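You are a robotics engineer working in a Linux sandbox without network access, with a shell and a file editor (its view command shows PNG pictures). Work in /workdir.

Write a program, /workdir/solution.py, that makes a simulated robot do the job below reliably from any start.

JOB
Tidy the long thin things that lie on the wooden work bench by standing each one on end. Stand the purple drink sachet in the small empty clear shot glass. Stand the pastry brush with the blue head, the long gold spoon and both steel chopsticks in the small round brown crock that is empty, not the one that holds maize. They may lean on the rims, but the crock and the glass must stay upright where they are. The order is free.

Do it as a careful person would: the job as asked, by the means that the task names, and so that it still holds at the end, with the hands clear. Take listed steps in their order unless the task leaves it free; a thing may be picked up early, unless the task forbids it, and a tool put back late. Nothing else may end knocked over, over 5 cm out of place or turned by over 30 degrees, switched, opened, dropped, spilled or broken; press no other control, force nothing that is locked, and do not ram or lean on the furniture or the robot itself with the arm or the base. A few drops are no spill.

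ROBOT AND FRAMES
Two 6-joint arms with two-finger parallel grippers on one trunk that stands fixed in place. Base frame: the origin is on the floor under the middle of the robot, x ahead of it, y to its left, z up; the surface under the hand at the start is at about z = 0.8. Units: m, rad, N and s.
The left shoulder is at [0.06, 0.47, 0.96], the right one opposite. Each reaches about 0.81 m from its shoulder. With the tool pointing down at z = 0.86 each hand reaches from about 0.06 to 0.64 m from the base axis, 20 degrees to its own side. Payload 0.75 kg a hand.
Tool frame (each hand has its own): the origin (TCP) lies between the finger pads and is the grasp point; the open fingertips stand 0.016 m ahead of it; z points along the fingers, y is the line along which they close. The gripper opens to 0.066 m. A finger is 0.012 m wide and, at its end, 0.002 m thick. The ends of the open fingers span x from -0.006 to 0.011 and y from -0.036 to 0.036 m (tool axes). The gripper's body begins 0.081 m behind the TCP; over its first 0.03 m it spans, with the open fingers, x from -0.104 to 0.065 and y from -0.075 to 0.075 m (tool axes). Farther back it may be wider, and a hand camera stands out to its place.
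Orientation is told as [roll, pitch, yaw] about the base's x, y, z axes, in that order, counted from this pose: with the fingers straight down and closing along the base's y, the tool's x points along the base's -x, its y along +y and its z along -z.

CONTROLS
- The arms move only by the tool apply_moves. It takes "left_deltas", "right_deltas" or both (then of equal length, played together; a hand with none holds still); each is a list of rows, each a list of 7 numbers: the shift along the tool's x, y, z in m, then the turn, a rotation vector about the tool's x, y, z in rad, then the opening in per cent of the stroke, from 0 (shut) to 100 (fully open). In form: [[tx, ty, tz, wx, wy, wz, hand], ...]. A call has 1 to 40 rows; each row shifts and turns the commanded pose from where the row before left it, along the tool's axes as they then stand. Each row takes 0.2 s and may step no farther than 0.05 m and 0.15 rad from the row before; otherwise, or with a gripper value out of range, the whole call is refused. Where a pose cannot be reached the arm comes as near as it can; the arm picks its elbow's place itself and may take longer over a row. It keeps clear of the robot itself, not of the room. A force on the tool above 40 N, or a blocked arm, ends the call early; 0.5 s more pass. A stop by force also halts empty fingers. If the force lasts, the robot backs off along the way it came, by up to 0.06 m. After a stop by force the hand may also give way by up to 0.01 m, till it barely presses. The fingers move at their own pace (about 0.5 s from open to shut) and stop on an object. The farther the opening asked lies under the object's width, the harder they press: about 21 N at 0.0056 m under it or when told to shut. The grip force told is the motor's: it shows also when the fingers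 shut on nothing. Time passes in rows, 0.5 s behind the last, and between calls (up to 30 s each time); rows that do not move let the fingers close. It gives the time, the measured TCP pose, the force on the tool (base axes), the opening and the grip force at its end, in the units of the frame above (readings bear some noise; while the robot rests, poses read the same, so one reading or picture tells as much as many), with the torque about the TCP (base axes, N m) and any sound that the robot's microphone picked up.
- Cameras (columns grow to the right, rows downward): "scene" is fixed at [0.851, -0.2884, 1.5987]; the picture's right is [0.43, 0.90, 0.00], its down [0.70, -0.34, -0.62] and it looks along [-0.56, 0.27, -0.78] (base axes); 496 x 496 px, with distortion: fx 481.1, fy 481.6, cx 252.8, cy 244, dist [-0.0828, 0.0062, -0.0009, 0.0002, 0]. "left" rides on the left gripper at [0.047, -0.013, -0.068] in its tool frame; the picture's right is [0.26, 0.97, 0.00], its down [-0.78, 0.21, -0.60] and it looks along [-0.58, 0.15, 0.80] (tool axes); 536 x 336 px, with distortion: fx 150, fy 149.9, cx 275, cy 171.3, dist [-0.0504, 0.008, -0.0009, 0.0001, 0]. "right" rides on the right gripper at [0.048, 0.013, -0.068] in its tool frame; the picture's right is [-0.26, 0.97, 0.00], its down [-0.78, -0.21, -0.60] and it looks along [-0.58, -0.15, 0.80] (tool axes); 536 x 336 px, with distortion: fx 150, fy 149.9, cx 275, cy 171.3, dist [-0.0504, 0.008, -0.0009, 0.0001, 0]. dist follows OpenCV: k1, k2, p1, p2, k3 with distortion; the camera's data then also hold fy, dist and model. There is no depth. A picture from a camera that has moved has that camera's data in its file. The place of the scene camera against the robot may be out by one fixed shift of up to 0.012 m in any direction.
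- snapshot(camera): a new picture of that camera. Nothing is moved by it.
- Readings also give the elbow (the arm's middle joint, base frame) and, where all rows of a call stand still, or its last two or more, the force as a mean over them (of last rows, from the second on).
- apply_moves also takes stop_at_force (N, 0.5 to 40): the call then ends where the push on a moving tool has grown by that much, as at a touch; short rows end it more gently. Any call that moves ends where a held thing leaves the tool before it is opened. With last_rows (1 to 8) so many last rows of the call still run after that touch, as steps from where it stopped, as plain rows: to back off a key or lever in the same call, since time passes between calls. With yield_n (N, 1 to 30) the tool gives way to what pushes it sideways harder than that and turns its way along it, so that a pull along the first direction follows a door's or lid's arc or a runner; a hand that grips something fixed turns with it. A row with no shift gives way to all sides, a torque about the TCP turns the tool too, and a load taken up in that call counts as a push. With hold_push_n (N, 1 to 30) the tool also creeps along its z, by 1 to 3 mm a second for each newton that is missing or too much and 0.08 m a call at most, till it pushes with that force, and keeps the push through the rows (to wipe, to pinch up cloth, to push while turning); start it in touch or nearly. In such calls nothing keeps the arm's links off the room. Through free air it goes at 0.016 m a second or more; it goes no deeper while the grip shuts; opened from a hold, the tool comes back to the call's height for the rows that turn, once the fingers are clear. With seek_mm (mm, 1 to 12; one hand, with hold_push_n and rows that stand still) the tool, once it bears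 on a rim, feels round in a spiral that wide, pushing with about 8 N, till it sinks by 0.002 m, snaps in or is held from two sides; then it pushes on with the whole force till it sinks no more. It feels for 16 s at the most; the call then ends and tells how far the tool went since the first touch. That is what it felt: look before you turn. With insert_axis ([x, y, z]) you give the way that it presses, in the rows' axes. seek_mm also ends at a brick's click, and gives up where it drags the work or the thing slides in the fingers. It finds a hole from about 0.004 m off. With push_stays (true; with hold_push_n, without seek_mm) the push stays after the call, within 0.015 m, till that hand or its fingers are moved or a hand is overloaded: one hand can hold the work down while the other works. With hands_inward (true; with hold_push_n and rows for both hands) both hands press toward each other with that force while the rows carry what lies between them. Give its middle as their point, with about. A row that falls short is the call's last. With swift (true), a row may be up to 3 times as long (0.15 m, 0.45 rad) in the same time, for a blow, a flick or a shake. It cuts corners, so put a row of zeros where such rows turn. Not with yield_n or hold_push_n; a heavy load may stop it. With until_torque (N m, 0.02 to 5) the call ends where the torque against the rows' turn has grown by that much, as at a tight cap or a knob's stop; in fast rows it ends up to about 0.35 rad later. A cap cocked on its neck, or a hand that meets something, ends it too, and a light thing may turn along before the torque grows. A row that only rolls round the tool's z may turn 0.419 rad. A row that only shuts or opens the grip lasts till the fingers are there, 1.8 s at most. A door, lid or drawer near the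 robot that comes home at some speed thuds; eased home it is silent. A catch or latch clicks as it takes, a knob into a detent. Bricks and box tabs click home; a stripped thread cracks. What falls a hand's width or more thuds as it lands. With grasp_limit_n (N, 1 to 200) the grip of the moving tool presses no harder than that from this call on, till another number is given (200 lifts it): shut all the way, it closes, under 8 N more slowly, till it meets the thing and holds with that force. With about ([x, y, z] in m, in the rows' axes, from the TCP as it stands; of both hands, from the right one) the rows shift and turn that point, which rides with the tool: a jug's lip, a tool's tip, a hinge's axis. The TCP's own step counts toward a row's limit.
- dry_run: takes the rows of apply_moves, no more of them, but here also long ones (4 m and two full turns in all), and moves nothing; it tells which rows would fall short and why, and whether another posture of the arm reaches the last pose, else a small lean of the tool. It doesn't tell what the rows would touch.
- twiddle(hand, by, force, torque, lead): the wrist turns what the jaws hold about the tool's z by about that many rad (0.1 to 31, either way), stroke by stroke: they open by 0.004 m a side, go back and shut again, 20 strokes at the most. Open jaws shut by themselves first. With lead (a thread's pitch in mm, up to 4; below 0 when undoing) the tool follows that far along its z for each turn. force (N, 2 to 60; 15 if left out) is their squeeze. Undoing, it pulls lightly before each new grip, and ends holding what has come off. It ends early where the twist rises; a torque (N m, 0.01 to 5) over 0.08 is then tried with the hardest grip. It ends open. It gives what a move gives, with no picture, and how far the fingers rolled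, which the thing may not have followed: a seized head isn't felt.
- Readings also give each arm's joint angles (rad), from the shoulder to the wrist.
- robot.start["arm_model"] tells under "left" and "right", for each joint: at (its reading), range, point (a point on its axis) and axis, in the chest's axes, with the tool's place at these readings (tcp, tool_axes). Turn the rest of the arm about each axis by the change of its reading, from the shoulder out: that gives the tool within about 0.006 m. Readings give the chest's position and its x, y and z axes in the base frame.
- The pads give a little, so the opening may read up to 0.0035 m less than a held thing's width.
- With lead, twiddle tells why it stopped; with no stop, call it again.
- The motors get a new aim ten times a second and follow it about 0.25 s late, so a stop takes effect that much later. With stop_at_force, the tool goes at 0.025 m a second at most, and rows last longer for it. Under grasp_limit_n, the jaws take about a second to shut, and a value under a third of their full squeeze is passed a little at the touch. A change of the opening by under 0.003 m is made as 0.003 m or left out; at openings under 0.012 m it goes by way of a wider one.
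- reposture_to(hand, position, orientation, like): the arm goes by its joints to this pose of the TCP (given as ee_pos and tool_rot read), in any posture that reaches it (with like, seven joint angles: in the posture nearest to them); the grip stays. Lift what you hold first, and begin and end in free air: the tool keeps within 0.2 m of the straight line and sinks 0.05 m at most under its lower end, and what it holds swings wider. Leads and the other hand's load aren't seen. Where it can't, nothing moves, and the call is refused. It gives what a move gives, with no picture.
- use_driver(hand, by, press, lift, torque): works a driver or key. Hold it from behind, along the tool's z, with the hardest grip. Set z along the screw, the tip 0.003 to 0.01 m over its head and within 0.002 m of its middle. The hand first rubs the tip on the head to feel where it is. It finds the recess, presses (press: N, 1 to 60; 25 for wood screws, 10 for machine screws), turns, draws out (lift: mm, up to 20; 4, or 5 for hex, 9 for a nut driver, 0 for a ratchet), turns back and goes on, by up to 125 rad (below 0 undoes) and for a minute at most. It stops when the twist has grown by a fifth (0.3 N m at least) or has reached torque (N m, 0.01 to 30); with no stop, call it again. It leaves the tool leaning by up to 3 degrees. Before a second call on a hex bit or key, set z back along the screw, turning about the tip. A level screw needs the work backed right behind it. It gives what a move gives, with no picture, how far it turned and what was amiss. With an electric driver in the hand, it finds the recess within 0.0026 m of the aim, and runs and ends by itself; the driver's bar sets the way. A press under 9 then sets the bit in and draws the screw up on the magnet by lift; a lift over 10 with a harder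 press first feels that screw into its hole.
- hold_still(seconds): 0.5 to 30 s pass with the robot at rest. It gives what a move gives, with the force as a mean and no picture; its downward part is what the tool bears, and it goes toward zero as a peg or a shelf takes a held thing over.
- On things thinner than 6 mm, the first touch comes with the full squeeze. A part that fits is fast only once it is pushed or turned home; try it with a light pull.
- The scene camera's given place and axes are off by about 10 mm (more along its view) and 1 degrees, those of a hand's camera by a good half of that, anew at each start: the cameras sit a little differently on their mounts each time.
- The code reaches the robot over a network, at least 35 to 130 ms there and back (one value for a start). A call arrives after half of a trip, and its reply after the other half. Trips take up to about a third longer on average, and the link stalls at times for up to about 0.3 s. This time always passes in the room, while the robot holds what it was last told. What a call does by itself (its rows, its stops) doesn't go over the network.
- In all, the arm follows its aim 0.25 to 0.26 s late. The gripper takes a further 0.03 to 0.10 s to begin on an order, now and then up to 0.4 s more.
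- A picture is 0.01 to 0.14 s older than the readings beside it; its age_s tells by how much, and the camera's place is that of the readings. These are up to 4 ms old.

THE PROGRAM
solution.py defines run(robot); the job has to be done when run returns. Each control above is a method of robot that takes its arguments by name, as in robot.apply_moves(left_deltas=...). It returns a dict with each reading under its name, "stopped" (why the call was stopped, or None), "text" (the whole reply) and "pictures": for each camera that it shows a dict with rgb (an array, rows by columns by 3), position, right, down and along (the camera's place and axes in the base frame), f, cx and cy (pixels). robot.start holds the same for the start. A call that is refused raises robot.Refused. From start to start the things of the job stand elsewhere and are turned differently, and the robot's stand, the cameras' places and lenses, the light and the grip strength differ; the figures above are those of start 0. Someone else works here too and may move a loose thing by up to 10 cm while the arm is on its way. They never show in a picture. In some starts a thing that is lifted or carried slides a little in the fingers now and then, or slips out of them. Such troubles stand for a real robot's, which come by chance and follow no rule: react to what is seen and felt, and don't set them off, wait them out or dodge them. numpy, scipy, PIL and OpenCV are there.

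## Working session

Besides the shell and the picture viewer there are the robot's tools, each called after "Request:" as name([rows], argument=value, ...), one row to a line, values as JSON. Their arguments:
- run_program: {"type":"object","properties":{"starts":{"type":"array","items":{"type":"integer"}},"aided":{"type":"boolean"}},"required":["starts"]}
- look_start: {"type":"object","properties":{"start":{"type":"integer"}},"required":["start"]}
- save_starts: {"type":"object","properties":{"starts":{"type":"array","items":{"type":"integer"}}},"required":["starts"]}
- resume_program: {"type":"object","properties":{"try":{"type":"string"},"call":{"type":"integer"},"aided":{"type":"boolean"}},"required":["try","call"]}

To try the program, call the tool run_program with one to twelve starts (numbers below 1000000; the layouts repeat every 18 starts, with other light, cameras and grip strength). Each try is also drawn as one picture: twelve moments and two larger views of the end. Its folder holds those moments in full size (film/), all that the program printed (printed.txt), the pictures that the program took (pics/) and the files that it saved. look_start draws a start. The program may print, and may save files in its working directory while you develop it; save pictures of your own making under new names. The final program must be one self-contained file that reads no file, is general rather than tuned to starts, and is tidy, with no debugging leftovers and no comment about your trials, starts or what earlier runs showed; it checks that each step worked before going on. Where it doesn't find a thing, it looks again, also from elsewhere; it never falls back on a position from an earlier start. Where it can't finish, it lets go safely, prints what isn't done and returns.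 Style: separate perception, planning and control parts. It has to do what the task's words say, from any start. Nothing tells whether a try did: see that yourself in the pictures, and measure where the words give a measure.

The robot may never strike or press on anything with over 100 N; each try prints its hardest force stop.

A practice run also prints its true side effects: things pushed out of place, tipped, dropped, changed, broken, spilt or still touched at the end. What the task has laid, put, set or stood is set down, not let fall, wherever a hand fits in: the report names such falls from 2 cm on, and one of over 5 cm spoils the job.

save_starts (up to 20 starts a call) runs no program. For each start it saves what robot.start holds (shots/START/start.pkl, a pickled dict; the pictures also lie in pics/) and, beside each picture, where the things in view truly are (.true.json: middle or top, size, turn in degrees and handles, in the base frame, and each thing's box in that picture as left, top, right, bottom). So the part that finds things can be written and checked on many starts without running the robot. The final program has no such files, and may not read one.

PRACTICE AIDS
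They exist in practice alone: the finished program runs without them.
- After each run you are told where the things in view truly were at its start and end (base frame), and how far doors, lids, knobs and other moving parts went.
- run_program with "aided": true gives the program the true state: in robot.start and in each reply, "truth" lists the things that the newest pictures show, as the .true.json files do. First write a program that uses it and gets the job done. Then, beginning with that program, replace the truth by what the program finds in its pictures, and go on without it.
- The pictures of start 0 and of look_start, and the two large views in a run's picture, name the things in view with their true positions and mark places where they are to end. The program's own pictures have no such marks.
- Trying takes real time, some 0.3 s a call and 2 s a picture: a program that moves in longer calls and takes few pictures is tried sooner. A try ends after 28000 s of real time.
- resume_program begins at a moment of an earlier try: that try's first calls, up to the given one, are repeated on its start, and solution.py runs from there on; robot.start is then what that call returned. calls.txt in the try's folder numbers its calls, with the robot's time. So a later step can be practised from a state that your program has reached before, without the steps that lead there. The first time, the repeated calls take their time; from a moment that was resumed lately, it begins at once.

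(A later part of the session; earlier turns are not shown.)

```bash
cd /workdir && cat src/p2_cam.py src/p3_world.py
```

```text
# ----------------------------------------------------------------------------------------------------------------
# Perception: cameras and their calibration
# ----------------------------------------------------------------------------------------------------------------

class Picture:
    """One picture with its camera. `place` and `axes` are the told pose until the calibration corrects them."""

    def __init__(self, data, hand, posture):
        self.rgb = np.ascontiguousarray(data["rgb"], np.uint8)
        self.hand, self.posture = hand, posture
        self.told_place = self.place = np.array(data["position"], float)
        axes = np.array([data["right"], data["down"], data["along"]], float).T
        self.told_axes = self.axes = Rotation.from_matrix(axes).as_matrix()
        self.focal = np.array([data["f"], data.get("fy", data["f"])], float)
        self.centre = np.array([data["cx"], data["cy"]], float) - 0.5
        self.dist = np.array(data.get("dist", np.zeros(5)), float)
        self.free = np.ones(self.rgb.shape[:2], bool)

    def pixels(self, local):
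        """Pixels of points given in the camera's axes; far outside the picture for points that it can't show."""
        depth = np.maximum(local[..., 2], 1e-6)
        x, y = local[..., 0] / depth, local[..., 1] / depth
        r2 = x * x + y * y
        k1, k2, p1, p2, k3 = self.dist
        corner = 1.5 * ((np.array(self.rgb.shape[1::-1]) / 2 / self.focal) ** 2).sum()
        hidden = (r2 > corner) | (local[..., 2] < 0.005)
        r2 = np.minimum(r2, corner)
        gain = 1 + r2 * (k1 + r2 * (k2 + r2 * k3))
        bent = np.stack([x * gain + 2 * p1 * x * y + p2 * (r2 + 2 * x * x),
                         y * gain + p1 * (r2 + 2 * y * y) + 2 * p2 * x * y], -1)
        return np.where(hidden[..., None], -1e4, bent * self.focal + self.centre)

    def project(self, points):
        return self.pixels((points - self.place) @ self.axes)

    def local_rays(self, pixels):
        matrix = np.array([[self.focal[0], 0, self.centre[0]], [0, self.focal[1], self.centre[1]], [0, 0, 1]])
        flat = cv2.undistortPointsIter(np.asarray(pixels, float).reshape(-1, 1, 2), matrix, self.dist, None, None,
                                       (cv2.TERM_CRITERIA_COUNT, 20, 0)).reshape(-1, 2)
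        return unit(np.c_[flat, np.ones(len(flat))])

    def on_level(self, pixels, z):
        """Where the pixels' rays meet the level plane at height z."""
        rays = self.local_rays(pixels) @ self.axes.T
        return self.place + rays * ((z - self.place[2]) / np.minimum(rays[:, 2:], -1e-6))


def sample(image, pixels, outside=0.0):
    """Bilinear samples of an image at an array of (column, row) pairs."""
    flat = pixels.reshape(-1, 2).astype(np.float32)
    width = 1024
    padded = np.zeros((-(-len(flat) // width) * width, 2), np.float32)
    padded[:len(flat)] = flat
    values = cv2.remap(image, padded.reshape(-1, width, 2), None, cv2.INTER_LINEAR,
                       borderMode=cv2.BORDER_CONSTANT, borderValue=(outside,) * 4)
    return values.reshape((-1,) + image.shape[2:])[:len(flat)].reshape(pixels.shape[:-1] + image.shape[2:])


def finger_distance(pictures):
    """Signed distance in pixels to the open fingers' outline: the part that stays dark in one hand's pictures."""
    zoom = 3
    bright = np.percentile([p.rgb.max(2) for p in pictures], 85, axis=0).astype(np.float32)
    low, high = np.percentile(bright[90:220, 170:380], [8, 75])
    big = cv2.resize(bright, None, fx=zoom, fy=zoom, interpolation=cv2.INTER_CUBIC)
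    parts, _ = ndimage.label(big < (low + high) / 2)
    large = np.flatnonzero(np.bincount(parts.ravel()) > 0.01 * parts.size)
    fingers = np.isin(parts, large[large > 0])
    distance = np.where(fingers, 0.5 - ndimage.distance_transform_edt(fingers),
                        ndimage.distance_transform_edt(~fingers) - 0.5) / zoom
    return cv2.resize(distance.astype(np.float32), bright.shape[::-1], interpolation=cv2.INTER_AREA)


def keypoints(picture):
    """Rays (camera axes) and descriptors of a picture's SIFT points."""
    grey = cv2.resize(cv2.cvtColor(picture.rgb, cv2.COLOR_RGB2GRAY), None, fx=2, fy=2, interpolation=cv2.INTER_CUBIC)
    mask = cv2.resize(cv2.erode(picture.free.astype(np.uint8), np.ones((7, 7), np.uint8)), grey.shape[::-1])
    points, descriptors = cv2.SIFT_create(contrastThreshold=0.015).detectAndCompute(grey, mask)
    if descriptors is None:
        return np.zeros((0, 3)), np.zeros((0, 128), np.float32)
    small = np.array([p.size < 16 for p in points])
    pixels = (np.array([p.pt for p in points]) - 0.75) / 2
    return picture.local_rays(pixels[small]), np.sqrt(descriptors / descriptors.sum(1, keepdims=True))[small]


def match_keypoints(first, second, keys_a, keys_b, gate):
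    """Pairs of rays that look alike and lie within `gate` rad of each other's epipolar plane."""
    (rays_a, looks_a), (rays_b, looks_b) = keys_a, keys_b
    if min(len(rays_a), len(rays_b)) < 10 or np.linalg.norm(second.place - first.place) < 0.02:
        return np.zeros((0, 3)), np.zeros((0, 3))
    a, b = (rays_a @ first.axes.T).astype(np.float32), (rays_b @ second.axes.T).astype(np.float32)
    base = unit(second.place - first.place).astype(np.float32)
    normals = unit(np.cross(base, a)).astype(np.float32)
    likeness = looks_a @ looks_b.T
    likeness[(np.abs(normals @ b.T) > gate) | ((a @ base)[:, None] < (b @ base)[None] - gate)] = 0
    rows, best = np.arange(len(a)), likeness.argmax(1)
    top = likeness[rows, best]
    mutual = likeness.argmax(0)[best] == rows
    likeness[rows, best] = 0
    good = mutual & (top > 0.88) & (1 - top < 0.55 * (1 - likeness.max(1)))
    return rays_a[good], rays_b[best[good]]


def finger_outline():
    """Points (tool frame) on the edges that bound the open fingertips as the hand's camera sees them."""
    inner = STROKE / 2
    points = [(x, inner, TIP_Z) for x in (0.0015, 0.004, 0.006)]
    for back in (0.004, 0.009, 0.014):
        points += [(TIP_X[0] - FINGER_FLARE * back, inner, TIP_Z - back),
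                   (TIP_X[1] + FINGER_FLARE * back, inner + 0.002 + FINGER_THICKENING * back, TIP_Z - back)]
    return np.concatenate([points, np.array(points) * [1, -1, 1]])


class Calibration:
    """Each arm's joint offsets and the true seat of its camera, found from the pictures themselves.

    It fits the points that several pictures share, the height of the bench top and the outline of the fingertips.
    """

    SPREAD = np.r_[0.005, 0.005, 0.006, 0.03, 0.03, 0.03, [0.006] * 3, [0.008] * 3]

    def __init__(self, arms, mounts):
        self.arms, self.mounts = arms, mounts
        self.values = {hand: np.zeros(12) for hand in HANDS}
        self.fingers, self.free = {}, {}

    def offsets(self, hand):
        return self.values[hand][:6]

    def mount(self, hand, values=None):
        """The camera's place and axes in the tool frame."""
        values = self.values[hand] if values is None else values
        place, axes = self.mounts[hand]
        return place + axes @ values[6:9], axes @ turn(values[9:12])

    def camera_poses(self, hand, postures, places, axes, values):
        points, joint_axes = self.arms[hand].joint_axes(postures)
        places, axes = places + axes @ values[6:9], axes @ turn(values[9:12])
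        for joint in range(5, -1, -1):
            shift = turn(joint_axes[:, joint] * values[joint])
            places, axes = points[:, joint] + apply(shift, places - points[:, joint]), shift @ axes
        return places, axes

    def correct(self, picture):
        places, axes = self.camera_poses(picture.hand, picture.posture[None], picture.told_place[None],
                                         picture.told_axes[None], self.values[picture.hand])
        picture.place, picture.axes = places[0], axes[0]
        picture.free = self.free.get(picture.hand, picture.free)
        return picture

    def fit(self, pictures):
        """Calibrates from pictures taken with open fingers. Returns how many matched points agree with the result."""
        for hand in HANDS:
            self.fingers[hand] = finger_distance([p for p in pictures if p.hand == hand])
            self.free[hand] = self.fingers[hand] > 2.5
        keys = [keypoints(self.correct(p)) for p in pictures]
        agreeing = 0
        for gate, scales, fine in ((0.15, (6, 4, 3, 2, 1.5, 1, 1), False), (0.02, (1.5, 1, 1, 0.7, 0.5, 0.5), True)):
            found = [(i, j) + match_keypoints(pictures[i], pictures[j], keys[i], keys[j], gate)
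                     for i, j in itertools.combinations(range(len(pictures)), 2)]
            matches = (np.concatenate([np.full(len(a), i) for i, _, a, _ in found]),
                       np.concatenate([np.full(len(a), j) for _, j, a, _ in found]),
                       np.concatenate([a for _, _, a, _ in found]), np.concatenate([b for _, _, _, b in found]))
            agreeing = self._adjust(pictures, matches, scales, fine)
            for picture in pictures:
                self.correct(picture)
        return agreeing

    def _errors(self, x, pictures, matches):
        """Errors in pixels: off the epipolar plane, off the bench plane, off the fingers' outline."""
        places, axes, outline = np.zeros((len(pictures), 3)), np.zeros((len(pictures), 3, 3)), []
        for hand, values in zip(HANDS, x.reshape(2, 12)):
            own = [k for k, p in enumerate(pictures) if p.hand == hand]
            told = [np.array([getattr(pictures[k], name) for k in own]) for name in ("posture", "told_place", "told_axes")]
            places[own], axes[own] = self.camera_poses(hand, *told, values)
            place, mount_axes = self.mount(hand, values)
            pixels = pictures[own[0]].pixels((finger_outline() - place) @ mount_axes)
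            outline.append(ndimage.map_coordinates(self.fingers[hand], pixels.T[::-1], order=1, mode="nearest"))
        i, j, rays_a, rays_b = matches
        a, b, base = apply(axes[i], rays_a), apply(axes[j], rays_b), places[j] - places[i]
        normal_a, normal_b = np.cross(base, a), np.cross(base, b)
        focal = pictures[0].focal[0]
        epipolar = focal * (normal_a * b).sum(1) / np.sqrt((normal_a ** 2).sum(1) + (normal_b ** 2).sum(1))
        far_a = (BENCH_Z - places[i, 2]) / np.minimum(a[:, 2], -0.01)
        far_b = (BENCH_Z - places[j, 2]) / np.minimum(b[:, 2], -0.01)
        gap = far_a[:, None] * a - far_b[:, None] * b - base
        along = unit(base[:, :2] + 1e-9)
        slant = np.hypot(far_a ** 2 / (places[i, 2] - BENCH_Z), far_b ** 2 / (places[j, 2] - BENCH_Z))
        bench = np.where(np.maximum(far_a, far_b) < 0.55, focal * (gap[:, :2] * along).sum(1) / slant, 100.0)
        return epipolar, bench, np.concatenate(outline)

    def _adjust(self, pictures, matches, scales, fine):
        """Gauss-Newton steps with a robust weight whose scale shrinks from step to step."""
        x = np.concatenate([self.values[hand] for hand in HANDS])
        spread = np.tile(self.SPREAD, 2)
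        for scale in scales:
            epipolar, bench, outline = self._errors(x, pictures, matches)
            fits = 1 / (1 + (epipolar / scale) ** 2) ** 2
            weights = np.r_[fits, fine * fits / (1 + (bench / scale) ** 2) ** 2, fine * 8 / (1 + (outline / 3) ** 2)]
            errors = np.r_[epipolar, bench, outline]
            slopes = np.array([(np.concatenate(self._errors(x + step, pictures, matches)) - errors) / 1e-5
                               for step in 1e-5 * np.eye(len(x))])
            x = x - np.linalg.solve((slopes * weights) @ slopes.T + np.diag(spread ** -2.0),
                                    slopes @ (weights * errors) + x / spread ** 2)
        self.values = dict(zip(HANDS, x.reshape(2, 12)))
        return int((np.abs(self._errors(x, pictures, matches)[0]) < 0.5).sum())


# ----------------------------------------------------------------------------------------------------------------
# The things of the job, and what is known about where they are
# ----------------------------------------------------------------------------------------------------------------

@dataclass(frozen=True)
class VesselKind:
    """A round vessel: its outer and inner radii at some heights over the bench."""
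    name: str
    heights: tuple
    outer: tuple
    inner: tuple
    floor: float

    @property
    def height(self):
        return self.heights[-1]


CROCK = VesselKind("crock", (0.0, 0.02, 0.05, 0.075, 0.092, 0.102), (0.036, 0.05, 0.06, 0.053, 0.043, 0.045),
                   (0.028, 0.043, 0.053, 0.046, 0.036, 0.037), 0.005)
GLASS = VesselKind("shot glass", (0.0, 0.056), (0.018, 0.023), (0.014, 0.0205), 0.008)


@dataclass(frozen=True)
class Kind:
    """A long thing. Stations are measured from its foot, the end that it is to stand on."""
    name: str
    stations: tuple
    half_widths: tuple
    thickness: float
    grips: tuple
    squeeze: float
    home: VesselKind
    reversible: bool

    @property
    def length(self):
        return self.stations[-1]

    def half_width(self, station):
        return np.interp(station, self.stations, self.half_widths)

    def cloud(self):
        """Middles of balls as wide as its thickness that fill it (along, across, out of its face)."""
        radius = self.thickness / 2
        points = []
        for station in np.linspace(radius, self.length - radius, round(self.length / 0.006)):
            side = max(self.half_width(station) - radius, 0.0)
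            points += [(station, across, 0.0) for across in np.linspace(-side, side, 1 + int(side / 0.003))]
        return np.array(points)


SACHET = Kind("drink sachet", (0.0, 0.125), (0.011, 0.011), 0.008, (0.09, 0.1, 0.11), 6.0, GLASS, True)
BRUSH = Kind("pastry brush", (0.0, 0.058, 0.059, 0.095, 0.206), (0.018, 0.018, 0.0125, 0.009, 0.0085), 0.011,
             (0.14, 0.155, 0.17, 0.185), 20.0, CROCK, False)
SPOON = Kind("long spoon", (0.0, 0.005, 0.012, 0.025, 0.038, 0.045, 0.05, 0.211),
             (0.003, 0.012, 0.017, 0.02, 0.017, 0.012, 0.0035, 0.0035), 0.005, (0.14, 0.155, 0.17, 0.185), 20.0, CROCK, False)
CHOPSTICK = Kind("steel chopstick", (0.0, 0.224), (0.003, 0.003), 0.003, (0.14, 0.155, 0.17, 0.185, 0.2), 20.0, CROCK, True)


@dataclass
class Rod:
    """A long thing at a place. The columns of `axes` run along it from the foot, across it and out of its face."""
    kind: Kind
    foot: np.ndarray
    axes: np.ndarray

    @classmethod
    def lying(cls, kind, middle, bearing):
        along = heading(bearing)
        centre = np.array([middle[0], middle[1], BENCH_Z + kind.thickness / 2])
        return cls(kind, centre - along * kind.length / 2, np.stack([along, np.cross(UP, along), UP], -1))

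    @property
    def middle(self):
        return self.at(self.kind.length / 2)

    def at(self, station):
        return self.foot + np.multiply.outer(station, self.axes[:, 0])

    def reversed(self):
        return Rod(self.kind, self.at(self.kind.length), self.axes * [-1, -1, 1])

    def placed(self, origin, axes):
        """This rod, given in a frame, in the base frame."""
        return Rod(self.kind, origin + axes @ self.foot, axes @ self.axes)

    def seen_from(self, origin, axes):
        return Rod(self.kind, (self.foot - origin) @ axes, axes.T @ self.axes)

    def cloud(self):
        return self.foot + self.kind.cloud() @ self.axes.T

    def distance(self, points):
        """About how far points are from its surface."""
        along, across, out = np.moveaxis((points - self.foot) @ self.axes, -1, 0)
        radius = self.kind.thickness / 2
        nearest = np.clip(along, radius, self.kind.length - radius)
        beside = np.maximum(np.abs(across) - np.maximum(self.kind.half_width(nearest) - radius, 0.0), 0.0)
        return np.sqrt((along - nearest) ** 2 + beside ** 2 + out ** 2) - radius


@dataclass
class Vessel:
    kind: VesselKind
    centre: np.ndarray

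    def polar(self, points):
        return np.hypot(points[..., 0] - self.centre[0], points[..., 1] - self.centre[1]), points[..., 2] - BENCH_Z

    def distance(self, points):
        """About how far points are from it, taken as a solid."""
        radius, height = self.polar(points)
        beside = radius - np.interp(height, self.kind.heights, self.kind.outer)
        over = height - self.kind.height
        return np.hypot(np.maximum(beside, 0.0), np.maximum(over, 0.0)) + np.minimum(np.maximum(beside, over), 0.0)

    def room(self, points):
        """How far points in it or over it are from its wall."""
        radius, height = self.polar(points)
        beside = np.interp(height, self.kind.heights, self.kind.inner) - radius
        over = height - self.kind.height
        return np.where(over > 0, np.hypot(np.maximum(beside, 0.0), over), beside)


class Clutter:
    """The other things on the bench, as a map of heights."""

    CELL = 0.006
    X = np.arange(0.24, 0.86, CELL)
    Y = np.arange(-0.72, 0.72, CELL)
    Z = np.arange(BENCH_Z + CELL / 2, 1.14, CELL)

    def __init__(self, heights):
        self.heights = heights
        free = self.Z > heights[..., None]
        self.field = ((ndimage.distance_transform_edt(free) - 0.5) * self.CELL).astype(np.float32)

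    def distance(self, points):
        cells = np.rint((points - [self.X[0], self.Y[0], self.Z[0]]) / self.CELL).astype(int)
        inside = np.clip(cells, 0, np.array(self.field.shape) - 1)
        beyond = np.linalg.norm(cells - inside, axis=-1) * self.CELL
        return np.hypot(np.maximum(self.field[inside[..., 0], inside[..., 1], inside[..., 2]], 0.0), beyond)


@dataclass
class World:
    clutter: Clutter
    vessels: dict = field(default_factory=dict)
    lying: list = field(default_factory=list)
    standing: list = field(default_factory=list)
```

```bash
cd /workdir && cat src/p5_plan.py
```

```text
# ----------------------------------------------------------------------------------------------------------------
# Planning
# ----------------------------------------------------------------------------------------------------------------

def gripper_balls(opening):
    """Balls (x, y, z, radius; tool frame) that cover the gripper, the fingers' first."""
    balls = []
    for back, radius in ((0.002, 0.0015), (0.008, 0.003), (0.018, 0.005), (0.032, 0.008), (0.05, 0.012), (0.075, 0.017)):
        edges = (TIP_X[0] - FINGER_FLARE * back + radius, TIP_X[1] + FINGER_FLARE * back - radius)
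        balls += [(x, side * (opening / 2 + radius), TIP_Z - back, radius) for x in edges for side in (-1, 1)]
    balls += [(x, y, -0.096, 0.019) for x in (-0.016, 0.016) for y in (-0.06, -0.03, 0.0, 0.03, 0.06)]
    balls += [(0.053, y, -0.08, 0.018) for y in (-0.012, 0.012)]
    balls += [(-0.05, 0.0, -0.115, 0.024), (-0.083, 0.0, -0.107, 0.033), (0.0, 0.0, -0.125, 0.04), (0.0, 0.0, -0.165, 0.04)]
    return np.array(balls)


FINGER_BALLS = 24
TIP_BALLS = 12
ARM_BALLS = 11


def shortfall(have, wanted, least):
    """Zero where there is as much as wanted, one at the least that will do, infinite under that."""
    return np.where(have >= least, (np.maximum(wanted - have, 0.0) / (wanted - least)) ** 2, np.inf)


def grip_axes(side, tilt):
    """A gripped rod's axes in the tool frame: its foot is on this side (x), and the fingers lean toward it."""
    along = np.array([-side * np.cos(tilt), 0.0, -np.sin(tilt)])
    face = np.array([side * np.sin(tilt), 0.0, -np.cos(tilt)])
    return np.stack([along, np.cross(face, along), face], -1)


def tool_for(held, foot, axes):
    """The tool poses that bring a held rod (tool frame) to these feet and axes."""
    tool = axes @ held.axes.T
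    return foot - apply(tool, held.foot), tool


@dataclass
class Grasp:
    hand: str
    rod: Rod
    held: Rod
    station: float
    opening: float
    posture: np.ndarray
    cost: float


@dataclass
class Placement:
    rod: Rod
    cost: float


class Planner:
    """Chooses grasps, places and routes that keep the arms and what they hold clear of everything known."""

    HOVER = 0.045
    RETREAT = 0.05
    RELEASE_GAP = 0.012

    def __init__(self, models, world):
        self.models, self.world = models, world
        self.random = np.random.default_rng(0)

    def balls(self, hand, q, opening):
        """Middles and radii of balls that cover gripper and arm in these postures."""
        model, gripper = self.models[hand], gripper_balls(opening)
        elbow, wrist, tcp, _, tool = model.frames(q)
        links = [wrist + (elbow - wrist) * k for k in np.linspace(0, 1, 7)]
        links += [elbow + (model.shoulder - elbow) * k for k in np.linspace(0.2, 0.8, ARM_BALLS - 7)]
        middles = np.concatenate([tcp[..., None, :] + gripper[:, :3] @ np.swapaxes(tool, -1, -2), np.stack(links, -2)], -2)
        return middles, np.r_[gripper[:, 3], [0.036] * 4, [0.045] * (ARM_BALLS - 4)]

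    def distance(self, points, without=None):
        """How far points are from the clutter, the vessels and what stands in them."""
        things = [self.world.clutter, *self.world.vessels.values(), *self.world.standing]
        return np.min([thing.distance(points) for thing in things if thing is not without], 0)

    def strain(self, hand, q):
        """A cost for postures near a joint's end, a stretched elbow or a straight wrist."""
        low, high = self.models[hand].limits.T
        cost = shortfall(np.minimum(q - low, high - q).min(-1), 0.2, 0.07)
        cost = cost + shortfall(q[..., 2], 0.6, 0.22) + shortfall(q[..., 4], 0.6, 0.22) + shortfall(-q[..., 4], -1.7, -1.95)
        return cost

    def grasps(self, rod):
        """The ways to pick a lying rod up, the better first."""
        ends = [rod, rod.reversed()] if rod.kind.reversible else [rod]
        options = itertools.product(HANDS, ends, (-1, 1), np.radians([-15, 0, 10, 20, 30, 40]), rod.kind.grips)
        found = [self.grasp(*option) for option in options]
        return sorted([grasp for grasp in found if grasp], key=lambda grasp: grasp.cost)

    def grasp(self, hand, rod, side, tilt, station):
        kind, axes = rod.kind, grip_axes(side, tilt)
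        corner = np.mean(TIP_X) if tilt == 0 else TIP_X[int(side * tilt < 0)]
        between = np.array([corner, 0.0, TIP_Z]) + axes[:, 2] * kind.thickness / 2
        held = Rod(kind, between - axes[:, 0] * station, axes)
        tcp, tool = tool_for(held, rod.foot, rod.axes)
        q = self.models[hand].solve(tcp + np.outer([0.0, 0.5 * self.HOVER, 1.3 * self.HOVER], UP), tool)
        cost = self.strain(hand, q).max() + 0.3 * tilt ** 2 + 30 * (station - kind.grips[0]) ** 2
        if not np.isfinite(cost):
            return None
        others = [other for other in self.world.lying if np.linalg.norm(other.middle - rod.middle) > 1e-6]
        choices = []
        for gap in (0.012, 0.008, 0.005):
            opening = 2 * (kind.half_width(station) + gap)
            middles, radii = self.balls(hand, q, opening)
            free = np.min([self.distance(middles)] + [other.distance(middles) for other in others], 0) - radii
            body = np.minimum(free, middles[..., 2] - radii - BENCH_Z)[:, FINGER_BALLS:]
            choices.append((shortfall(free[:, :FINGER_BALLS].min(), 0.01, 0.0005) + 2 * shortfall(body.min(), 0.03, 0.006)
                            + 0.5 * shortfall(gap, 0.012, 0.004), opening))
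        crowding, opening = min(choices)
        return Grasp(hand, rod, held, station, opening, q[0], cost + crowding) if np.isfinite(crowding) else None

    def stands(self, kind, vessel):
        """Feet and axes of a rod that stands in the vessel and all but leans on its rim, and a cost for each."""
        grid = np.meshgrid(np.radians(np.arange(0, 360, 15)), np.radians([0, 20, -20, 40, -40, 180, 160, 200]),
                           np.array([-0.2, 0.0, 0.2, 0.4]) * vessel.kind.inner[0])
        bearing, twist, offset = (values.ravel() for values in grid)
        rise, inner = np.array(vessel.kind.heights[-2:]) - vessel.kind.floor, np.array(vessel.kind.inner[-2:])
        rise, inner = rise[rise > 0], inner[rise > 0]
        half = kind.half_width(rise)
        rim = np.sqrt(inner ** 2 - np.outer(np.cos(twist), half) ** 2) - np.outer(np.abs(np.sin(twist)), half)
        lean = np.arctan((rim - kind.thickness / 2 - 0.002 - offset[:, None]) / rise).min(1)
        face = -heading(bearing + twist)
        upright = np.stack([np.broadcast_to(UP, face.shape), np.cross(face, UP), face], -1)
        axes = turn(np.cross(UP, heading(bearing)) * lean[:, None]) @ upright
        corner = kind.half_width(0.0) * np.abs(axes[:, 2, 1]) + kind.thickness / 2 * np.abs(axes[:, 2, 2])
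        feet = np.r_[vessel.centre, BENCH_Z + vessel.kind.floor + 0.002] + heading(bearing) * offset[:, None] + np.outer(corner, UP)
        cost = 20 * kind.half_width(0.02) * np.sin(twist) ** 2 + 0.1 * (1 - np.cos(twist)) + shortfall(lean, 0.25, 0.12)
        if vessel.kind is CROCK:
            cost = cost + 0.15 * (1 - np.cos(bearing)) + 4000 * kind.half_width(0.02) * (offset.max() - offset)
        return feet, axes, cost

    def drop(self, vessel):
        """How far a rod's foot goes down from over the rim to the floor."""
        return vessel.kind.height - vessel.kind.floor + 0.02

    def room_costs(self, kind, vessel, feet, axes):
        """A cost for how near a rod comes to the wall and to the other rods as it is lowered to these places."""
        cloud = feet[:, None] + kind.cloud() @ np.swapaxes(axes, -1, -2)
        points = cloud[:, None] + np.multiply.outer(np.linspace(0, self.drop(vessel), 9), UP)[:, None]
        wall = vessel.room(points[:, :, kind.cloud()[:, 0] < 0.5 * vessel.kind.height]).min((1, 2)) - kind.thickness / 2
        cost = 2 * shortfall(wall, 0.008, -0.002)
        for other in self.world.standing:
            cost = cost + 3 * shortfall(other.distance(points).min((1, 2)) - kind.thickness / 2, 0.008, -0.02)
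        return cost

    def options(self, kind):
        vessel = self.world.vessels[kind.home]
        feet, axes, cost = self.stands(kind, vessel)
        cost = cost + self.room_costs(kind, vessel, feet, axes)
        return feet[np.isfinite(cost)], axes[np.isfinite(cost)], cost[np.isfinite(cost)]

    def placement(self, hand, held, start, options):
        """The best way to stand a held rod in its vessel, or None."""
        vessel = self.world.vessels[held.kind.home]
        feet, axes, cost = options
        tcp, tool = tool_for(held, feet, axes)
        stops = [tcp + share * self.drop(vessel) * UP for share in (0.0, 0.3, 0.65, 1.0)]
        stops += [tcp - share * self.RETREAT * tool[..., 2] for share in (0.5, 1.0)]
        q = self.models[hand].solve(np.stack(stops, 1), tool[:, None])
        cost = cost + self.strain(hand, q).max(1) + shortfall(-np.ptp(q[..., 3], axis=1), -0.4, -1.2)
        cost = cost + 0.04 * np.abs(np.nan_to_num(q[:, 3]) - start).sum(1)
        best = np.argsort(cost)[:60]
        best = best[np.isfinite(cost[best])]
        if not len(best):
            return None
        middles, radii = self.balls(hand, q[best], 2 * held.kind.half_width(0.1) + self.RELEASE_GAP)
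        free = (np.minimum(self.distance(middles), middles[..., 2] - BENCH_Z) - radii).min(1)
        total = cost[best] + 2 * shortfall(free[:, :FINGER_BALLS].min(1), 0.022, 0.004)
        total = total + 2 * shortfall(free[:, FINGER_BALLS:].min(1), 0.035, 0.008)
        k = best[total.argmin()]
        return Placement(Rod(held.kind, feet[k], axes[k]), total.min()) if np.isfinite(total.min()) else None

    def pick_and_place(self, rod):
        """The grasp that is best together with the placement that it allows, or None."""
        options, best, best_cost = self.options(rod.kind), None, np.inf
        for grasp in self.grasps(rod):
            if grasp.cost + options[2].min(initial=np.inf) >= best_cost:
                break
            placement = self.placement(grasp.hand, grasp.held, grasp.posture, options)
            if placement and grasp.cost + placement.cost < best_cost:
                best, best_cost = (grasp, placement), grasp.cost + placement.cost
        return best

    def clearance(self, hand, q, opening, other, held=None):
        """How far the arm and its load are from everything, in these postures. `other` is the other arm's balls."""
        middles, radii = self.balls(hand, q, opening)
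        if held:
            tcp, tool = self.models[hand].pose(q)
            stations = np.linspace(0.0, held.kind.length, 10)
            load = tcp[..., None, :] + held.at(stations) @ np.swapaxes(tool, -1, -2)
            middles = np.concatenate([middles, load], -2)
            radii = np.r_[radii, np.maximum(held.kind.half_width(stations + 0.01), 0.006)]
        free = np.minimum(self.distance(middles), middles[..., 2] - BENCH_Z - 0.005) - radii
        apart = spatial.distance.cdist(middles.reshape(-1, 3), other[0]) - other[1]
        return np.minimum(free, apart.min(1).reshape(free.shape) - radii - 0.01).min(-1)

    def route(self, hand, start, goal, opening, other, held=None):
        """A smooth free path of postures, or None. A load is carried low and over the bench."""
        model = self.models[hand]
        low, high = model.limits.T + [[0.08], [-0.08]]
        low[2], low[4], high[4] = 0.2, 0.25, 1.9
        ends = self.clearance(hand, np.array([start, goal]), opening, other, held)

        def judge(handles, count):
            t = np.linspace(0, 1, count)[:, None]
            paths = ((1 - t) ** 3 * start + t ** 3 * goal
                     + 3 * t * (1 - t) * ((1 - t) * handles[:, None, 0] + t * handles[:, None, 1]))
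            tcp, tool = model.pose(paths)
            steps = np.linalg.norm(np.diff(tcp, axis=1), axis=-1) + 0.05 * np.abs(np.diff(paths, axis=1)).sum(-1)
            gone = np.pad(np.cumsum(steps, 1), ((0, 0), (1, 0)))
            allowed = np.minimum(ends[0] - 0.003 + 0.2 * gone, ends[1] - 0.003 + 0.2 * (gone[:, -1:] - gone))
            free = self.clearance(hand, paths, opening, other, held)
            cost = gone[:, -1] + 60 * np.maximum(np.minimum(allowed, 0.04) - free, 0.0).max(1)
            if held:
                middle = tcp + apply(tool, held.middle)
                cost = cost + 4 * (middle[..., 2] - BENCH_Z).mean(1)
                cost = cost + 15 * np.maximum(np.abs(middle[..., 0] - 0.45) - 0.08, 0.0).mean(1)
            return cost, paths, (free >= np.minimum(allowed, 0.015)).all(1)

        straight = np.array([(2 * start + goal) / 3, (start + 2 * goal) / 3])
        _, paths, free = judge(straight[None], 80)
        if not held and self.clearance(hand, paths[0], opening, other).min() >= min(0.04, ends.min() - 0.002):
            return paths[0]
        raised = [np.clip(handles - lift * np.array([0, 1, -0.4, 0, 0, 0]), low, high)
                  for handles in (straight, np.array([start, goal])) for lift in (0.0, 0.25, 0.5, 0.9)]
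        for scale in (1.0, 1.5, 2.0, 3.0):
            best, spread = np.array(raised), scale * np.array([0.25, 0.25, 0.3, 0.4, 0.3, 0.4])
            for _ in range(6):
                handles = best[self.random.integers(len(best), size=80)] + spread * self.random.normal(size=(80, 2, 6))
                handles = np.concatenate([best, np.clip(handles, low, high)])
                best, spread = handles[np.argsort(judge(handles, 28)[0])[:6]], spread * 0.7
            cost, paths, free = judge(best, 120)
            if free.any():
                return paths[np.where(free, cost, np.inf).argmin()]
        return None


class Viewfinder:
    """Picks postures from which one hand's camera sees given points well."""

    def __init__(self, planner, hand, mount, picture):
        self.planner, self.hand, self.picture = planner, hand, picture
        self.open = cv2.erode(picture.free.astype(np.float32), np.ones((15, 15)), borderValue=0)
        model, count = planner.models[hand], 200000
        tcp = planner.random.uniform([0.24, -0.2, 0.87], [0.62, 0.62, 1.14], (count, 3)) * [1, SIDE[hand], 1]
        tool = Rotation.from_quat(planner.random.normal(size=(count, 4))).as_matrix()
        q = model.solve(tcp, tool)
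        good = (planner.strain(hand, q) < 0.5) & (tool[:, 2, 2] < 0.2)
        self.postures, self.places, self.axes = q[good], (tcp + tool @ mount[0])[good], (tool @ mount[1])[good]

    def choose(self, points, facing, count, start, other, taken=()):
        """Up to `count` postures that show the points from near, about along `facing` or against it, and from places
        that differ from each other and from those already taken. `other` holds the balls of the other arm."""
        rays = points - self.places[:, None]
        shown = (sample(self.open, self.picture.pixels(rays @ self.axes)) > 0.5).mean(1)
        sight = unit(rays.mean(1))
        distance = np.linalg.norm(rays, axis=-1).mean(1) / 0.19
        merit = shown ** 6 * (0.35 + np.abs(sight @ facing)) * np.minimum(distance ** 2, 1 / distance)
        merit = merit * np.clip(1 - 1.5 * sight[:, 2], 0.3, 1.5)
        chosen, sights = [], [unit(points.mean(0) - place) for place in taken]
        for _ in range(count):
            novel = np.min([np.ones(len(sight))] + [np.linalg.norm(sight - old, axis=1) / 0.45 for old in sights], 0)
            score = merit * novel / (1 + 0.07 * np.abs(self.postures - start).sum(1))
            ranking = np.argsort(-score)[:4000]
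            for best in np.split(ranking, 10):
                score[best] *= self.unhindered(best, points, other)
                if score[best].max() > 0:
                    break
            else:
                break
            k = best[score[best].argmax()]
            start = self.postures[k]
            chosen.append(start)
            sights.append(sight[k])
        return chosen

    def unhindered(self, which, points, other):
        """Zero for postures that are not free, and else less than one by how much of the view is hidden."""
        free = self.planner.clearance(self.hand, self.postures[which], STROKE, other) > 0.03
        lines = points[:, None] + (self.places[which, None] - points)[:, :, None] * np.geomspace(0.08, 0.85, 14)[:, None]
        arm = (spatial.distance.cdist(lines.reshape(-1, 3), other[0]) - other[1]).min(1).reshape(lines.shape[:-1])
        hidden = (np.minimum(self.planner.distance(lines), arm) <= 0.003).any(-1)
        return free * (1.001 - hidden.mean(1)) ** 4
```

```bash
cd /workdir && cat src/p6_ctl.py && cat solution.py && cat dev/rec.py dev/tworld.py dev/t_mos.py dev/t_ev.py dev/tools_truth.py dev/build.sh dev/sub.py
```

```text
# ----------------------------------------------------------------------------------------------------------------
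# Control
# ----------------------------------------------------------------------------------------------------------------

class Setback(Exception):
    """A step did not work."""


class Arm:
    """Moves one arm through true postures. It leads each joint by what friction and weight hold it back."""

    FRICTION = np.array([0.003, 0.016, 0.008, 0.003, 0.0035, 0.0033])
    SAG = np.array([0.0, 0.04, 0.025, 0.035, 0.025, 0.0])
    LEARNING = np.array([0.12, 0.25, 0.2, 0.08, 0.1, 0.05])

    def __init__(self, robot, hand, model, calibration):
        self.robot, self.hand, self.model, self.calibration = robot, hand, model, calibration
        self.reply = robot.start
        self.friction, self.bias, self.way = self.FRICTION.copy(), np.zeros(6), np.zeros(6)
        self.opening = STROKE
        self.command = self.read() + self.lead(self.read(), self.way)
        self.in_step = False

    def read(self):
        return self.model.posture(self.reply[self.hand + "_joint angles"])

    @property
    def posture(self):
        return self.read() + self.calibration.offsets(self.hand)

    @property
    def pose(self):
        return self.model.pose(self.posture)

    @property
    def gap(self):
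        return self.reply[self.hand + "_opening"]

    def lead(self, q, way):
        points, axes = self.model.joint_axes(q)
        levers = (np.cross(self.model.pose(q)[0][..., None, :] - points, UP) * axes).sum(-1)
        return self.SAG * levers + self.bias + self.friction * way

    def regain_step(self):
        """Sets the commanded pose anew, for rows count from it and a stop leaves it unknown."""
        self.command = self.read() + self.lead(self.read(), self.way)
        tcp, tool = self.model.pose(self.command)
        try:
            self.reply = self.robot.reposture_to(
                hand=self.hand, position=tcp.tolist(), like=self.model.readings(self.command).tolist(),
                orientation=Rotation.from_matrix(tool @ TOOL_DOWN).as_euler("xyz").tolist())
            self.in_step = not self.reply["stopped"]
        except self.robot.Refused:
            self.in_step = False

    def send(self, commands, **options):
        """Plays commanded postures, one to a row."""
        for first in range(0, len(commands), 40):
            part = np.vstack([self.command, commands[first:first + 40]])
            tcp, tool = self.model.pose(part)
            back = np.swapaxes(tool[:-1], -1, -2)
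            rows = np.c_[apply(back, np.diff(tcp, axis=0)), turn_vector(back @ tool[1:]),
                         np.full(len(back), 100 * min(self.opening / STROKE, 1.0))]
            try:
                self.reply = self.robot.apply_moves(**{self.hand + "_deltas": rows.tolist()}, **options)
            except self.robot.Refused as refusal:
                raise Setback(f"a move was refused: {refusal}") from refusal
            self.command = part[-1]
            if self.reply["stopped"]:
                self.way[:], self.in_step = 0.0, False
                self.command = self.read() + self.lead(self.read(), self.way)
                raise Setback(f"the {self.hand} arm was stopped: {self.reply['stopped']}")

    def paced(self, path, speed):
        """The time in rows at which each posture of a path is due, at this speed in m/s."""
        tcp, tool = self.model.pose(path)
        turns = np.linalg.norm(turn_vector(np.swapaxes(tool[:-1], -1, -2) @ tool[1:]), axis=-1)
        steps = np.maximum(np.linalg.norm(np.diff(tcp, axis=0), axis=-1),
                           np.maximum(0.3 * turns, 0.25 * np.abs(np.diff(path, axis=0)).max(-1)))
        return np.r_[0.0, np.cumsum(steps / (0.2 * speed) + 1e-9)]

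    def follow(self, path, speed, free=True, **options):
        """Goes through a path of postures with a soft start and end. In free air it learns from what it misses by."""
        due = self.paced(path, speed)
        ramp = np.minimum(np.arange(1, np.ceil(due[-1]) + 2), 2)
        pace = np.cumsum(np.minimum(ramp, ramp[::-1]))
        aims = np.stack([np.interp(pace / pace[-1] * due[-1], due, angles) for angles in path.T], -1)
        commands = [self.command]
        for last, aim in zip(np.vstack([path[:1], aims]), aims):
            self.way = np.clip(self.way + (aim - last) / 0.0008, -1.0, 1.0)
            command = aim - self.calibration.offsets(self.hand) + self.lead(aim, self.way)
            count = int(self.paced(np.array([commands[-1], command]), 0.21)[-1]) + 1
            commands += list(np.linspace(commands[-1], command, count + 1)[1:])
        self.send(np.array(commands[1:]), **options)
        if free:
            miss = self.LEARNING * np.clip(path[-1] - self.posture, -0.01, 0.01) * (np.abs(self.way) == 1)
            self.bias = np.clip(self.bias + miss, -0.025, 0.025)
            self.friction = np.clip(self.friction + miss * self.way, 0.0, 2 * self.FRICTION)

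    def glide(self, tcp, tool, speed, start=None, **options):
        """Goes to a pose along a straight line, from where it is or from where it was last aimed."""
        here, axes = (self.pose[0] if start is None else start), self.pose[1] if start is None else tool
        shares = np.linspace(0, 1, 16)[:, None]
        path = self.model.solve(here + shares * (tcp - here), axes @ turn(shares * turn_vector(axes.T @ tool)))
        path[:, [3, 5]] = np.unwrap(np.vstack([self.posture, path])[:, [3, 5]], axis=0)[1:]
        if not np.isfinite(path).all():
            raise Setback(f"the {self.hand} arm can't reach along its way")
        self.follow(path, speed, **options)

    def settle(self, tcp, tool, speed, tolerance, point=np.zeros(3)):
        """Brings the hand to a pose, till a point that rides with it is within the tolerance of its place."""
        for tries in range(5):
            here, axes = self.pose
            miss = np.linalg.norm((here + axes @ point - tcp - tool @ point) * [1.0, 1.0, 0.5])
            if miss < tolerance * (1 + 0.15 * tries) or tries == 4:
                return miss
            self.glide(tcp, tool, speed)

    def grip(self, opening, **options):
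        self.opening = opening
        self.send(np.array([self.command] * 3), **options)

    def look(self):
        data = self.robot.snapshot(camera=self.hand)["pictures"][self.hand]
        return self.calibration.correct(Picture(data, self.hand, self.read()))


class Rig:
    """Both arms, with their calibration and the planner that keeps them clear."""

    SURVEY = ((0.40, -0.35, 1.03, 30, 30, -140), (0.40, 0.02, 1.01, 40, 40, -100), (0.50, 0.04, 1.01, -10, 50, 180),
              (0.38, -0.25, 1.01, 20, 30, 140), (0.44, -0.34, 1.00, 0, 30, 80), (0.49, -0.50, 1.00, 10, 10, -40),
              (0.45, -0.26, 1.01, 10, 20, -20), (0.44, 0.07, 1.03, 40, 30, -30), (0.44, -0.40, 1.01, -10, 30, -160),
              (0.50, -0.15, 1.02, 30, -10, -120))
    REST = (0.30, -0.50, 1.10, 0, 0, 0)

    def __init__(self, robot):
        start = robot.start
        chest = np.array(start["chest position"]), np.array(start["chest axes"])
        models = {hand: ArmModel(start["arm_model"][hand], *chest) for hand in HANDS}
        mounts = {}
        for hand in HANDS:
            camera = Picture(start["pictures"][hand], hand, None)
            tool = Rotation.from_euler("xyz", start[hand + "_tool_rot"]).as_matrix() @ TOOL_DOWN
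            mounts[hand] = (camera.place - start[hand + "_ee_pos"]) @ tool, tool.T @ camera.axes
        self.calibration = Calibration(models, mounts)
        self.arms = {hand: Arm(robot, hand, models[hand], self.calibration) for hand in HANDS}
        self.world = World(Clutter(np.full((len(Clutter.X), len(Clutter.Y)), 0.93)))
        self.planner = Planner(models, self.world)

    def other(self, arm):
        return self.arms[HANDS[1 - HANDS.index(arm.hand)]]

    def balls(self, arm):
        return self.planner.balls(arm.hand, arm.posture, STROKE)

    def mirrored(self, arm, pose):
        """The posture for a pose (place, and angles in degrees) that is given for the right hand."""
        x, y, z, roll, pitch, yaw = pose
        flip = -SIDE[arm.hand]
        tool = Rotation.from_euler("xyz", [flip * roll, pitch, flip * yaw], degrees=True).as_matrix() @ TOOL_DOWN
        return arm.model.solve(np.array([x, flip * y, z]), tool)

    def travel(self, arm, goal, held=None):
        if not arm.in_step:
            arm.regain_step()
        path = self.planner.route(arm.hand, arm.posture, goal, max(arm.opening, arm.gap), self.balls(self.other(arm)), held)
        if path is None:
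            raise Setback(f"no free way for the {arm.hand} arm")
        arm.follow(path, 0.1 if held else 0.19)

    def rest(self, arm):
        goal = self.mirrored(arm, self.REST)
        if np.abs(goal - arm.posture).max() > 0.1:
            self.travel(arm, goal)

    def survey(self):
        """Pictures of the whole bench from both hands."""
        pictures = []
        for arm in self.arms.values():
            self.rest(self.other(arm))
            arm.opening = STROKE
            for pose in self.SURVEY:
                self.travel(arm, self.mirrored(arm, pose))
                pictures.append(arm.look())
        self.rest(arm)
        return pictures

    def calibrate(self, pictures):
        agreeing = self.calibration.fit(pictures)
        self.viewfinders = {hand: Viewfinder(self.planner, hand, self.calibration.mount(hand),
                                             next(p for p in pictures if p.hand == hand)) for hand in HANDS}
        return agreeing

    def view(self, arm, points, facing, count, taken=(), other=None):
        """Pictures of these points from up to `count` new places."""
        other = other or self.balls(self.other(arm))
        pictures = []
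        for goal in self.viewfinders[arm.hand].choose(points, facing, count, arm.posture, other, [p.place for p in taken]):
            arm.opening = STROKE
            self.travel(arm, goal)
            pictures.append(arm.look())
        return pictures
import sys; sys.path.insert(0,'/workdir/dev')
from main import *
from rec import Rec
from tworld import *
np.set_printoptions(precision=0,suppress=True,linewidth=170)
SH=np.array([.005,0,0])
def run(robot):
    rb=Rec(robot); rig=Rig(rb); X=dict(cal=rig.calibration,ev=[])
    try: go(rb,rig,X)
    except Setback as e: print('SETBACK',e)
    finally: rb.save(X)
def go(rb,rig,X):
    T=[]; seen=[0]
    def learn(quiet=None):
        for i in range(seen[0],len(rb.log)):
            for t in rb.log[i][2].get('truth') or []:
                if 'centre' not in t: continue
                c=[o for o in T if o['name']==t['name']]
                if t['name'] in('steel chopstick','garlic clove') and len(c)<2 and all(np.linalg.norm(np.subtract(o['centre'],t['centre']))>.02 for o in c): c=[]
                if not c: T.append(dict(t)); continue
                o=min(c,key=lambda o:np.linalg.norm(np.subtract(o['centre'],t['centre'])))
                d=np.subtract(t['centre'],o['centre'])
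                if np.linalg.norm(d)>.004 and t['name']!=quiet and not(t['name'] not in KINDS and t['name'][:5]!='small'): print('   MOVED',i,t['name'],d*1000,t['yaw']-o['yaw'])
                o.update(t)
        seen[0]=len(rb.log)
    W=rig.world; P=rig.planner
    def refresh():
        w=truth_world([t for t in T if t['name'] not in KINDS or t['foot_top_z'][1]<.83],SH[:2]); W.clutter,W.vessels,W.lying=W.clutter if X.get('c') else w.clutter,w.vessels,w.lying; X['c']=1
    def actual(rod):
        learn(rod.kind.name)
        t=min([t for t in T if t['name']==rod.kind.name],key=lambda t:np.linalg.norm(t['centre']+SH-rod.middle))
        h=heading(np.radians(t['yaw'])); el=np.radians(t['tilt']); A=max([s*h*np.cos(el)+u*UP*np.sin(el) for s in(1,-1) for u in(1,-1)],key=lambda a:a@rod.axes[:,0])
        N=unit(np.cross(A,rod.axes[:,1])); return Rod(rod.kind,t['centre']+SH-A*rod.kind.length/2,np.stack([A,np.cross(N,A),N],-1))
    def dev(rod,st):
        a=actual(rod); return '%s/%s'%(1000*(a.at(st)-rod.at(st))@rod.axes,np.degrees(a.axes[:,0]@rod.axes[:,1:]))
    pics=X['pics']=rig.survey(); rig.calibrate(pics); learn(); refresh()
    g=W.vessels[GLASS]; arm=rig.arms['right']
    X['ev'].append(('glass',rig.view(arm,np.array([[*g.centre,.8],[*g.centre,.86]]),UP,2)))
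    def tidy(rod):
        g,p=P.pick_and_place(rod); arm=rig.arms[g.hand]; ob=rig.other(arm); held=g.held; o=[]
        print(rod.kind.name,g.hand,'side %+d tilt %.0f st %.3f'%(-np.sign(g.held.axes[0,0]),np.degrees(np.arcsin(-g.held.axes[2,0])),g.station),'call',len(rb.log))
        rig.rest(ob); arm.opening=STROKE
        tcp,tool=tool_for(held,g.rod.foot,g.rod.axes)
        rig.travel(arm,arm.model.solve(tcp+P.HOVER*UP,tool)); X['ev'].append(('hover',[arm.look()],g,rb.truth))
        rb.snapshot(camera='scene'); learn()
        if np.linalg.norm(actual(g.rod).middle-g.rod.middle)>.005: X['ev'].append(('lying',rig.view(arm,rod.at(np.linspace(-.05,rod.kind.length+.05,5)),UP,2),rod)); return
        arm.opening=g.opening
        m=arm.settle(tcp+.012*UP,tool,.06,.002); last=tcp+.012*UP
        for dz in (.001,-.002,-.004,-.006):
            arm.glide(tcp+dz*UP,tool,.03,start=last,free=False); last=tcp+dz*UP
            z=arm.pose[0][2]-tcp[2]
            if z-dz>.0018 and dz<0: break
        arm.grip(0,grasp_limit_n=rod.kind.squeeze)
        if rod.kind is SACHET: arm.grip(0)
        print('   miss %.1f touch %.1f at %.1f'%(m*1000,dz*1000,z*1000),'gap',arm.gap,arm.reply[arm.hand+'_grip_force'],end=' ')
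        W.lying=[x for x in W.lying if x is not rod]
        arm.glide(tcp+P.HOVER*UP,tool,.05); X['ev'].append(('lifted',[arm.look()],held,arm.pose)); print('lifted',arm.gap,dev(held.placed(*arm.pose),g.station),end=' ')
        for k in range(2):
            v=W.vessels[rod.kind.home]
            tcp,tool=tool_for(held,p.rod.foot,p.rod.axes); top=tcp+P.drop(v)*UP
            rig.travel(arm,arm.model.solve(top,tool),held); now=held.placed(*arm.pose)
            X['ev'].append(('over',[arm.look()],held,arm.pose))
            b=[P.balls(arm.hand,arm.model.solve(x,tool),.04) for x in(top,tcp,tcp-P.RETREAT*tool[:,2])]+[(now.at(np.linspace(0,rod.kind.length,12)),np.full(12,.0))]; b=(np.vstack([x[0] for x in b]),np.concatenate([x[1] for x in b]))
            vs=rig.view(ob,np.vstack([now.at(np.array([0,.25,.5])*rod.kind.length),[*v.centre,.8+v.kind.height]]),tool[:,1],2,other=b); X['ev'].append(('held',vs,held,arm.pose,rb.truth))
            print('over',arm.gap,dev(now,g.station)); a=actual(now); old=v.centre; keep=W.lying; refresh(); W.lying=keep
            if np.linalg.norm(a.foot-now.foot)>.007 or np.linalg.norm(W.vessels[rod.kind.home].centre-old)>.003:
                held=a.seen_from(*arm.pose); p=P.placement(arm.hand,held,arm.posture,P.options(rod.kind)); rig.rest(ob); print('   replanned',end=' ')
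            else: break
        for sh in(1,.6,0): m=arm.settle(tcp+sh*P.drop(v)*UP,tool,.05,.002 if sh else .003,held.foot)
        X['ev'].append(('down',[ob.look()],held,arm.pose)); print('   down %.1f'%(m*1000),dev(held.placed(*arm.pose),g.station),end=' ')
        arm.grip(2*rod.kind.half_width(g.station)+P.RELEASE_GAP); arm.glide(tcp-P.RETREAT*tool[:,2],tool,.05)
        W.standing.append(p.rod); vs=[ob.look()]+rig.view(ob,p.rod.at(np.array([.55,.75,1])*rod.kind.length),tool[:,2],1,taken=vs); X['ev'].append(('free',vs,p.rod,None,rb.truth))
        a=W.standing[-1]=actual(p.rod); print('free',dev(p.rod,0),'lean %.0f'%np.degrees(np.arccos(a.axes[2,0])))
    for k in range(9):
        if not W.lying: break
        rod=min(W.lying,key=lambda r:(list(KINDS).index(r.kind.name),r.foot[1]))
        try: tidy(rod)
        except Setback as e:
            print('\n   SETBACK',len(rb.log),e); X['ev'].append(('lost',[a.look() for a in rig.arms.values()])); rb.snapshot(camera='scene'); learn()
            print('   ',[(t['centre'],t['yaw'],t['tilt'],t['foot_top_z']) for t in T if t['name']==rod.kind.name])
            for a in rig.arms.values(): a.opening=STROKE; rig.rest(a)
            rb.snapshot(camera='scene')
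        learn(); refresh()
    for arm in rig.arms.values(): rig.rest(arm)
import pickle,time
class Rec:
    """Dev proxy: logs every call and reply."""
    def __init__(s,robot): s.r=robot; s.start=robot.start; s.Refused=robot.Refused; s.log=[]; s.truth=robot.start.get('truth'); s.last=robot.start
    def __getattr__(s,name):
        f=getattr(s.r,name)
        def call(**k):
            try: r=f(**k)
            except s.Refused as e: s.log.append((name,k,{'refused':str(e)})); raise
            s.log.append((name,k,dict(r)))
            if r.get('truth'): s.truth=r['truth']
            if 'left_ee_pos' in r: s.last=r
            return r
        return call
    def save(s,extra=None): pickle.dump((dict(s.start),s.log,extra),open('log.pkl','wb'))
from main import *
KINDS={k.name:k for k in (SACHET,BRUSH,SPOON,CHOPSTICK)}
def truth_world(T,shift=(0,0)):
    X,Y=np.meshgrid(Clutter.X,Clutter.Y,indexing='ij'); H=np.zeros_like(X); w=World(None)
    for t in T:
        if 'centre' not in t or 'size' not in t: continue
        c=np.array(t['centre'][:2])+shift
        if t['name'] in KINDS: w.lying.append(Rod.lying(KINDS[t['name']],c,np.radians(t['yaw'])+np.pi))
        elif t['name']=='small crock': w.vessels[CROCK]=Vessel(CROCK,c)
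        elif t['name']=='small glass': w.vessels[GLASS]=Vessel(GLASS,c)
        else: H=np.maximum(H,(np.hypot(X-c[0],Y-c[1])<max(t['size'][:2])/2+.003)*t['foot_top_z'][1])
    w.clutter=Clutter(H); return w
from t_ortho import *
def load(run):
    s,log,x=pickle.load(open(f'/workdir/runs/{run}/log.pkl','rb')); return s,log,x
if __name__=='__main__':
    ims=[]
    for run in sys.argv[1:]:
        s,log,x=load(run); cal=x['cal']; pics=x['pics']
        for h in HANDS: v=cal.values[h]; print(h,np.degrees(v[:6]),v[6:9]*1000,np.degrees(v[9:]))
        G=grid(); acc=0;W=1e-9
        for p in pics:
            u=p.project(G); d=np.linalg.norm(G-p.place,axis=-1)
            w=(sample(p.free.astype(np.float32),u)>.99)*((p.place[2]-.8)/d**2)**4
            acc=acc+sample(p.rgb,u)*w[...,None]; W=W+w
        im=(acc/W[...,None]).astype(np.uint8); draw_truth(im,int(run.split('start')[1])); ims.append(im)
    cv2.imwrite('pics/a.png',np.vstack(ims)[...,::-1])
from t_mos import *
def draw_rod(im,p,rod,k=1,col=(0,255,0)):
    st=np.linspace(0,rod.kind.length,30)
    for sg in(-1,1):
        P=rod.at(st)+sg*(rod.kind.half_width(st)+.004)[:,None]*rod.axes[:,1]
        for u in p.project(P)[::3]:
            if u[0]>-1000: cv2.circle(im,(int((u[0]+.5)*k),int((u[1]+.5)*k)),1,col,-1)
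def tile(ims,cols,out):
    h=max(i.shape[0] for i in ims);w=max(i.shape[1] for i in ims); M=np.zeros((-(-len(ims)//cols)*h,cols*w,3),np.uint8)
    for k,i in enumerate(ims): M[k//cols*h:k//cols*h+i.shape[0],k%cols*w:k%cols*w+i.shape[1]]=i
    cv2.imwrite(out,M[...,::-1])
if __name__=='__main__':
    s,log,x=load(sys.argv[1]); ims=[]
    for e in x['ev']:
        if e[0] in sys.argv[2].split(','):
            for p in e[1]:
                im=p.rgb.copy(); cv2.putText(im,e[0],(3,12),0,.45,(0,255,0)); ims.append(im)
                if e[0] in('held','down','closed','lifted','over'): draw_rod(im,p,e[2].placed(*e[3]))
    tile(ims,int(sys.argv[3]),sys.argv[4])
import json,pickle
def truth(s):
    th={}
    for c in ['scene','left','right']:
        for t in json.load(open(f'/workdir/shots/{s}/pics/000_{c}.true.json'))['things']:
            th[(t['name'],tuple(t.get('centre',t.get('top',()))))]=t
    return list(th.values())
def start(s):
    return pickle.load(open(f'/workdir/shots/{s}/start.pkl','rb'))
#!/bin/bash
cd /workdir; cat src/p*.py > dev/main.py
def sub(f,a,b,n=1):
    f='/workdir/'+f; s=open(f).read(); assert s.count(a)==n,(f,a,s.count(a)); open(f,'w').write(s.replace(a,b))
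```

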